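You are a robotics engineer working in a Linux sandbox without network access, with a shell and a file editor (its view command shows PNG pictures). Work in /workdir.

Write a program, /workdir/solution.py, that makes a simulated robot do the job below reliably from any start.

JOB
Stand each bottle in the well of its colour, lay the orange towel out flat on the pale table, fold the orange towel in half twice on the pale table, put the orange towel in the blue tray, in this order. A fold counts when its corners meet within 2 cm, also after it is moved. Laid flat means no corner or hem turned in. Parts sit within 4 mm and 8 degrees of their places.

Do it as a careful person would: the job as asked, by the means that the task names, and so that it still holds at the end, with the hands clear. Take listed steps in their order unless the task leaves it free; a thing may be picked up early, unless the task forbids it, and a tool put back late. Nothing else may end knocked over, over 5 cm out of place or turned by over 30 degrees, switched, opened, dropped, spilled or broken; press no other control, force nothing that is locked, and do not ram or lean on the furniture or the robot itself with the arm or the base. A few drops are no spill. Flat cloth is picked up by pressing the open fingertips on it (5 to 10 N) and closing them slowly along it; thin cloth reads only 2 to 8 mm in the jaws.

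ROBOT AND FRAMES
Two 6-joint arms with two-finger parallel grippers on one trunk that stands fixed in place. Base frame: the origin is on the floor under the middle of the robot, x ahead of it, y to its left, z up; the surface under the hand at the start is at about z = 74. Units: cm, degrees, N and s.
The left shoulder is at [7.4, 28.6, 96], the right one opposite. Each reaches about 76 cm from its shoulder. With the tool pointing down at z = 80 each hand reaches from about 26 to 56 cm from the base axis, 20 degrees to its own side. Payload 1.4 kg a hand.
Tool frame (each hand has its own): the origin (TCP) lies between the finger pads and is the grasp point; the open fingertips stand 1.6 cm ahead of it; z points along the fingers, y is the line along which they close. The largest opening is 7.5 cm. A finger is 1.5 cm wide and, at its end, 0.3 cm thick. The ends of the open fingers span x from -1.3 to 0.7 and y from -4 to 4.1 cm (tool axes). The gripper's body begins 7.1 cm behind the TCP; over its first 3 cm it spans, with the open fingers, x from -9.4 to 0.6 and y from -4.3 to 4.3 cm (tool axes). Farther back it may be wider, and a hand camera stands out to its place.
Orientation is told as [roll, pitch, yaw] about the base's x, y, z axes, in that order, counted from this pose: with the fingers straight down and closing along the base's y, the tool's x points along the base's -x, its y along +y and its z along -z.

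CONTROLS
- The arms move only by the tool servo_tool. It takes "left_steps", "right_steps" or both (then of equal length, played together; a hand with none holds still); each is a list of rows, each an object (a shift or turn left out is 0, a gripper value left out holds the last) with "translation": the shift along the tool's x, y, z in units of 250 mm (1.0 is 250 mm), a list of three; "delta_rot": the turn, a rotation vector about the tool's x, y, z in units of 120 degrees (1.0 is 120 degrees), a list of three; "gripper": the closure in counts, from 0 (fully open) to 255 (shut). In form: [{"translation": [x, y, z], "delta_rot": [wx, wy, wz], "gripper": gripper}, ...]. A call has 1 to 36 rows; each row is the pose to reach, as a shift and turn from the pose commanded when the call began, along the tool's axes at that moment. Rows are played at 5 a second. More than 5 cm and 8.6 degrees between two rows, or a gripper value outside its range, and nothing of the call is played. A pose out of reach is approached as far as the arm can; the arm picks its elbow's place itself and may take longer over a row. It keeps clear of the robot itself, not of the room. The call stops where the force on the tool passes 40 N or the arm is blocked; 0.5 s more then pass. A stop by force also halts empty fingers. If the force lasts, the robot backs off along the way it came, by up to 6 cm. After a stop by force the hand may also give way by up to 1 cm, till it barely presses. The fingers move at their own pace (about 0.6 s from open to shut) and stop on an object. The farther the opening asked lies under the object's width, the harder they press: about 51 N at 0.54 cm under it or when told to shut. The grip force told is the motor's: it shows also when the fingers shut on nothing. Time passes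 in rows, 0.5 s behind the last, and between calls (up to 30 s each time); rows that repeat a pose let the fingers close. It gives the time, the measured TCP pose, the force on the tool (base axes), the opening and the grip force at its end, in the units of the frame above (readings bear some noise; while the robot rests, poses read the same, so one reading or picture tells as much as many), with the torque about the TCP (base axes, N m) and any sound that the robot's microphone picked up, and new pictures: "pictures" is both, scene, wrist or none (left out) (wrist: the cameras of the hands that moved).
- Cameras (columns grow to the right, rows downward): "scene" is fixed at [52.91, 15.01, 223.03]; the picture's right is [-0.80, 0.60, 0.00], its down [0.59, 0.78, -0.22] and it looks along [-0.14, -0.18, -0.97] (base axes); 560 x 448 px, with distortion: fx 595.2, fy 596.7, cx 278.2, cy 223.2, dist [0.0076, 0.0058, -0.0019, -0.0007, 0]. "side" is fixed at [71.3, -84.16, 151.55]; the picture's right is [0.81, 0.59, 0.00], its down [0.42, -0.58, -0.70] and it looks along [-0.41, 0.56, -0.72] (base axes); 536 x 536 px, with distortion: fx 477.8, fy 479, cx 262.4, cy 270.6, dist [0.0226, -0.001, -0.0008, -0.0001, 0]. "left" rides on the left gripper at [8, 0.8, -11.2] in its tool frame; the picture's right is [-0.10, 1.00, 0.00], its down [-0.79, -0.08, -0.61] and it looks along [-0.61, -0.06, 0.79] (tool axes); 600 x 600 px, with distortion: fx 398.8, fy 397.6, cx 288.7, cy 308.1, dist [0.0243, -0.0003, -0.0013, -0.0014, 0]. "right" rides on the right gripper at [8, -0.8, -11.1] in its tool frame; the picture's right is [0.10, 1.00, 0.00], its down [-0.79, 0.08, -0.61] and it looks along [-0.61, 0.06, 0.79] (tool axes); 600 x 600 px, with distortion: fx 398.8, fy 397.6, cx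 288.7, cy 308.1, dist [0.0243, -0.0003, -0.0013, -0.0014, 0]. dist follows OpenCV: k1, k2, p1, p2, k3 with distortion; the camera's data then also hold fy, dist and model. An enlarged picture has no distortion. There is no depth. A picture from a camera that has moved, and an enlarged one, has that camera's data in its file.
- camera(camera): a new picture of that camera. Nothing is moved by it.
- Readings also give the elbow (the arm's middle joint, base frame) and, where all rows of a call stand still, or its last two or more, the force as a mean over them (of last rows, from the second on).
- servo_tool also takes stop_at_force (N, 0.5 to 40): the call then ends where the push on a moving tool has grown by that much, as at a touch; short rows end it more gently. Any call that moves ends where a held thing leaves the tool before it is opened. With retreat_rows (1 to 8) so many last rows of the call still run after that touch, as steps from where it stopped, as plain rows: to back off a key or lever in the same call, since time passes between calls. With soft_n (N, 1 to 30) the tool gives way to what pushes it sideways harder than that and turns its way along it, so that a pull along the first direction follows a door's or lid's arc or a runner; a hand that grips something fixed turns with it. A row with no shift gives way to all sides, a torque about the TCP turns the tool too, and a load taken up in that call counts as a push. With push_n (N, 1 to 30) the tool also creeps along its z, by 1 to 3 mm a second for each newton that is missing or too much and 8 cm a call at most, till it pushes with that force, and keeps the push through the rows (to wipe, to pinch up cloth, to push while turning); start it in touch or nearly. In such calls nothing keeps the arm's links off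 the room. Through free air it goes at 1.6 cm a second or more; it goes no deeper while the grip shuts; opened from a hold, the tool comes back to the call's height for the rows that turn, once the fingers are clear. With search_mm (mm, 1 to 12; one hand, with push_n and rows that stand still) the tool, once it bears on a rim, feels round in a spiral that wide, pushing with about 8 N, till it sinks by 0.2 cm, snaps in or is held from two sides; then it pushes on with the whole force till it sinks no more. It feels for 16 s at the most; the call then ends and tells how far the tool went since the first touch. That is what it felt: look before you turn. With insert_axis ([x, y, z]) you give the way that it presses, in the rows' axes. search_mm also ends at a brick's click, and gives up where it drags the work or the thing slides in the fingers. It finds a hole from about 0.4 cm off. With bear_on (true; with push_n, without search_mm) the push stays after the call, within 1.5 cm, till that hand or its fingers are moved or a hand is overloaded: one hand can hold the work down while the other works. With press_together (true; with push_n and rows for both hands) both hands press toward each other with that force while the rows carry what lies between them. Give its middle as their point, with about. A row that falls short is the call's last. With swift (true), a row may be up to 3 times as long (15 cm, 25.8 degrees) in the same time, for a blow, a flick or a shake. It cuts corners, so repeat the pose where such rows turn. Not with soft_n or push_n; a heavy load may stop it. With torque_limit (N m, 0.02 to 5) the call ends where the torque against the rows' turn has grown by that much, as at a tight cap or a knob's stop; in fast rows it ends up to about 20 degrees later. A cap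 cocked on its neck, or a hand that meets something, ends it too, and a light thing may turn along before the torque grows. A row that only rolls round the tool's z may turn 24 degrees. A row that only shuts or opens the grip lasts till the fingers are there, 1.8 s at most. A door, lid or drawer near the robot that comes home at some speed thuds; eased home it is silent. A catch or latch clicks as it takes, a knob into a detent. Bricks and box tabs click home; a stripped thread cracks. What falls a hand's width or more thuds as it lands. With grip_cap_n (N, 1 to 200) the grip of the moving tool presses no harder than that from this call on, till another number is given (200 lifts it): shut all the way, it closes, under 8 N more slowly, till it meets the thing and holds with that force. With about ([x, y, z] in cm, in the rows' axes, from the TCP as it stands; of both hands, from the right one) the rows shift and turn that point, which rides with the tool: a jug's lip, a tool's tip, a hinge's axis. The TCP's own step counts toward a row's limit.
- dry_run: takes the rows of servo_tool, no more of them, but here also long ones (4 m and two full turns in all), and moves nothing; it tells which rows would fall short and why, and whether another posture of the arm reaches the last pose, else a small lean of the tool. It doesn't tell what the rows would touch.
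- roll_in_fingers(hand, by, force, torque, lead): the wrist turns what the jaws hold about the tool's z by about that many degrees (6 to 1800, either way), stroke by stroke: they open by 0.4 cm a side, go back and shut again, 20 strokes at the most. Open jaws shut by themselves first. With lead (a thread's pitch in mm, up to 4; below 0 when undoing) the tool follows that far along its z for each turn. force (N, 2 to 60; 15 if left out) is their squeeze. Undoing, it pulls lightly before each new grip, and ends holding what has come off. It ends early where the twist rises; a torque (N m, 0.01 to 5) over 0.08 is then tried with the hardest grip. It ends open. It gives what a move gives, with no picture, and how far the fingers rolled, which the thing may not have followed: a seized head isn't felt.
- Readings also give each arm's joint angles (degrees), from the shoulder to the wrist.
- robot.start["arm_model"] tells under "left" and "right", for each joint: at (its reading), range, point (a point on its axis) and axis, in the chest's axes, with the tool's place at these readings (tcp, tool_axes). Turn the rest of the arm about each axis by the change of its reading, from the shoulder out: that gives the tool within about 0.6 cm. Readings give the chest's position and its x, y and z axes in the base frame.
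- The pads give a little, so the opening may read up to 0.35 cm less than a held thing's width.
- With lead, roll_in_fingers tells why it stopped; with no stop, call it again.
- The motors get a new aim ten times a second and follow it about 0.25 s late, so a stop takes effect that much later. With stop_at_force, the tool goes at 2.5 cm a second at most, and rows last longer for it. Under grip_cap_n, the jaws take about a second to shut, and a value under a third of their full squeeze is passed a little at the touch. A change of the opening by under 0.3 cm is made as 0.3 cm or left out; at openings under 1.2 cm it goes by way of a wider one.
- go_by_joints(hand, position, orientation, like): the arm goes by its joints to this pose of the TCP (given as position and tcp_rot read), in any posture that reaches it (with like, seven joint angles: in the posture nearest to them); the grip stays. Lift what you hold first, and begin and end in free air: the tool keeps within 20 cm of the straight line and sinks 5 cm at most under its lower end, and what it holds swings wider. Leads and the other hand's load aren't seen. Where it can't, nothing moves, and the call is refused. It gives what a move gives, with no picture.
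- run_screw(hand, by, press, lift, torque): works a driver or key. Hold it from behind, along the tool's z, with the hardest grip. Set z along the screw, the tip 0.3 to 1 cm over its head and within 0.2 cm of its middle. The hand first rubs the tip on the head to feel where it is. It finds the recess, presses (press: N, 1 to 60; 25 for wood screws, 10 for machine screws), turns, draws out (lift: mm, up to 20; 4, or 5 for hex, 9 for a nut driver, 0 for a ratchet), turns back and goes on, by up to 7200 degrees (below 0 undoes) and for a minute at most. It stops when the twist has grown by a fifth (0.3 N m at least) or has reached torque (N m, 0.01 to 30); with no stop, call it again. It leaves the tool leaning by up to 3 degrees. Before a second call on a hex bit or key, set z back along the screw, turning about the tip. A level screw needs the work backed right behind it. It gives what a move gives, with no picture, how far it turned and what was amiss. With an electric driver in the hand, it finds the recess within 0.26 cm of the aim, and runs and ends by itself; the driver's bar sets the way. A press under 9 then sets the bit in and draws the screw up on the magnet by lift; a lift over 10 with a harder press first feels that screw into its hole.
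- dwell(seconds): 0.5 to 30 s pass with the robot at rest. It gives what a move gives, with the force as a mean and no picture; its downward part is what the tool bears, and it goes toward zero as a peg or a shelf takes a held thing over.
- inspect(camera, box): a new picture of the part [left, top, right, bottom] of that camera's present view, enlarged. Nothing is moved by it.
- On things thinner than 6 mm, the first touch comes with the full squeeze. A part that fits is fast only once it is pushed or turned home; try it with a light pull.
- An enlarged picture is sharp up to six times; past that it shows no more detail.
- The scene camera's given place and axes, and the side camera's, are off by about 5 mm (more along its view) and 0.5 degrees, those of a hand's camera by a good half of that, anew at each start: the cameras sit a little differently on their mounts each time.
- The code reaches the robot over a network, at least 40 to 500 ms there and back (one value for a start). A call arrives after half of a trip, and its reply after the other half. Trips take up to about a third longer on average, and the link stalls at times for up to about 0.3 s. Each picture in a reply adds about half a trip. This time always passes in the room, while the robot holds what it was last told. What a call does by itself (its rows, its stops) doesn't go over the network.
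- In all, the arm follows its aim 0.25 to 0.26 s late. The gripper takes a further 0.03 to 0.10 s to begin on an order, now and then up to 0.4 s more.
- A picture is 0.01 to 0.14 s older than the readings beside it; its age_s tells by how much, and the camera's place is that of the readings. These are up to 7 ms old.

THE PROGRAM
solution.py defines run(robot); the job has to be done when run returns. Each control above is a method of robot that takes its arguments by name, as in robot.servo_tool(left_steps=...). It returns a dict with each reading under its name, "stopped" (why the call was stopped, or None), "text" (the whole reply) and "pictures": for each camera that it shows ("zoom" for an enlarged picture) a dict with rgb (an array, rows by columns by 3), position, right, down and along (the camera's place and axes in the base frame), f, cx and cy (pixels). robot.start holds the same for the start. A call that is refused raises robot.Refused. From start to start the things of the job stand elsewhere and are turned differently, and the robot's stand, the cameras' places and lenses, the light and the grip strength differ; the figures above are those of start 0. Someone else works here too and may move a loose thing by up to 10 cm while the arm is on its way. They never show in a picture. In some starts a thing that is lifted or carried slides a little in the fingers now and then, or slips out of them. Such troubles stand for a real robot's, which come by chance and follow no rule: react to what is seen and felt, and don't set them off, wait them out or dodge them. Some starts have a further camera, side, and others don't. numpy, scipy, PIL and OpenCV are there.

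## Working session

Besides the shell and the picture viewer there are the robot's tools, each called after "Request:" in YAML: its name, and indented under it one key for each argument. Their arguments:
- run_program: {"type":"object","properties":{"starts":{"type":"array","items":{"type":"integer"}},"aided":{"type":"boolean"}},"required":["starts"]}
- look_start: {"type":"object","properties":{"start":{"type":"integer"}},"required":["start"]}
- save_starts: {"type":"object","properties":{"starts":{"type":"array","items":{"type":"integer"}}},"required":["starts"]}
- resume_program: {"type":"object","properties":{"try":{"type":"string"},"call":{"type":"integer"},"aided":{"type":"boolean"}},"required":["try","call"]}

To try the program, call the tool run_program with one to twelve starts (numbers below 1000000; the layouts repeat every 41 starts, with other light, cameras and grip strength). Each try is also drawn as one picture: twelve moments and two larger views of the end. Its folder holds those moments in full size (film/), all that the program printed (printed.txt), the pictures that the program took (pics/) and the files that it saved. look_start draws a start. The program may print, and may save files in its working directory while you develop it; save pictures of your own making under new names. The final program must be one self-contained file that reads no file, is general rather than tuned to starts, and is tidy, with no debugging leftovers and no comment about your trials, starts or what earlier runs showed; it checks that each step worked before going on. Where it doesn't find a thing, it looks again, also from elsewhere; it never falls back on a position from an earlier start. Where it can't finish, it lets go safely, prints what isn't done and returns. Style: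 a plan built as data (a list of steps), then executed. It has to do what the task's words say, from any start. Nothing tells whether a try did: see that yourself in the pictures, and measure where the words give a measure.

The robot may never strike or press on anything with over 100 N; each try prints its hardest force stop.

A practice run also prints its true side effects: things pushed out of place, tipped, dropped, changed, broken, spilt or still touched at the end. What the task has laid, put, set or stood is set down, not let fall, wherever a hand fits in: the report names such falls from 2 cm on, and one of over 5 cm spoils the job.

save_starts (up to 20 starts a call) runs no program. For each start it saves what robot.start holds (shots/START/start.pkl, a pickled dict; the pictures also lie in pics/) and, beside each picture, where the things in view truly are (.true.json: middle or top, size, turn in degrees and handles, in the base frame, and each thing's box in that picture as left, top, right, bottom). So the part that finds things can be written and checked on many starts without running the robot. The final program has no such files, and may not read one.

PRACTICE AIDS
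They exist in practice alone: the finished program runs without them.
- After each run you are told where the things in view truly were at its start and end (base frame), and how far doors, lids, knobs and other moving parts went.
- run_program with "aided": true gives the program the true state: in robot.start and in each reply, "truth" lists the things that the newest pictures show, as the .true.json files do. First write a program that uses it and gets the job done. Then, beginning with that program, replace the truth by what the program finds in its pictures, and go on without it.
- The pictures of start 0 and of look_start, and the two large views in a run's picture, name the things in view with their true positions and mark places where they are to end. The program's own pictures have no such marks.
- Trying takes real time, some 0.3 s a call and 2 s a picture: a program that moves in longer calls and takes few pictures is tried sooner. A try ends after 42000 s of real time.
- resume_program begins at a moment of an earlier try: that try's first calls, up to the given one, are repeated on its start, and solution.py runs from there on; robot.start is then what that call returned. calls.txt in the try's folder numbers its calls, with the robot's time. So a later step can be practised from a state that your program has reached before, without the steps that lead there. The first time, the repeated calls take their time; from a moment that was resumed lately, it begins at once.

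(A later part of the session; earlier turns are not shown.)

```bash
cd /workdir && ls runs | sed 's/_.*//' | uniq | tail -n 40 | tr '\n' ' '; cat dev/s2.py; cat dev/x4.py
```

```text
031 032 033 034 035 036 037 038 039 040 041 042 043 044 045 046 047 048 049 050 051 052 053 054 055 056 057 058 059 060 061 062 063 064 065 066 067 068 069 070 #!/usr/bin/env python3
# s2.py cols size run:first:last ... [-- names]
import sys;sys.path.insert(0,'/workdir/dev')
from s import *
a=sys.argv[3:];names=a[a.index('--')+1:] if '--' in a else [];a=a[:a.index('--')] if '--' in a else a
I=[(r.split('start')[1]+':%d%s'%(n,k[0]),im) for r,f,l in (x.split(':') for x in a) for n,im,k in items(r,int(f),int(l),names)]
montage([i[1] for i in I],int(sys.argv[1]),'/workdir/viz/a.jpg',[i[0] for i in I],int(sys.argv[2]));print(len(I))
# x4.py RUNPREFIX 'step name' : top views at the end of that step
import sys,os,re,glob;sys.path.insert(0,'/workdir/dev');os.chdir('/tmp')
from v import *
from sol import *
I=[];N=[]
for d in sorted(glob.glob('/workdir/runs/'+sys.argv[1]+'*')):
    r=os.path.basename(d);V=views(r);log=open(d+'/log.txt').read()
    for m in re.finditer(r'STEP ('+sys.argv[2]+r') \d',log):
        k=re.search(r'\[(\d+) \d+s\] TOWEL',log[m.end():])
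        if not k: continue
        S=[v for v in V if v.n==int(k[1])][0];o=find_towel(S,lambda p:p[:,0]<0).points
        I.append(S.from_above(S.rgb,Grid.around((o.min(0)+o.max(0))/2,np.ptp(o,axis=0).max()/2+1.5,.06),75)[::-1,::-1]);N.append(r[9:]+':'+k[1])
montage(I,int(sys.argv[3]),'/workdir/viz/a.jpg',N,int(sys.argv[4]))
```

```bash
cd /workdir && python3 dev/x4.py 070 'fold the towel in half' 4 420 && cp viz/a.jpg viz/b.jpg && python3 dev/x4.py 070 'ease the upper layer' 6 300
```

```text
(no output)
```

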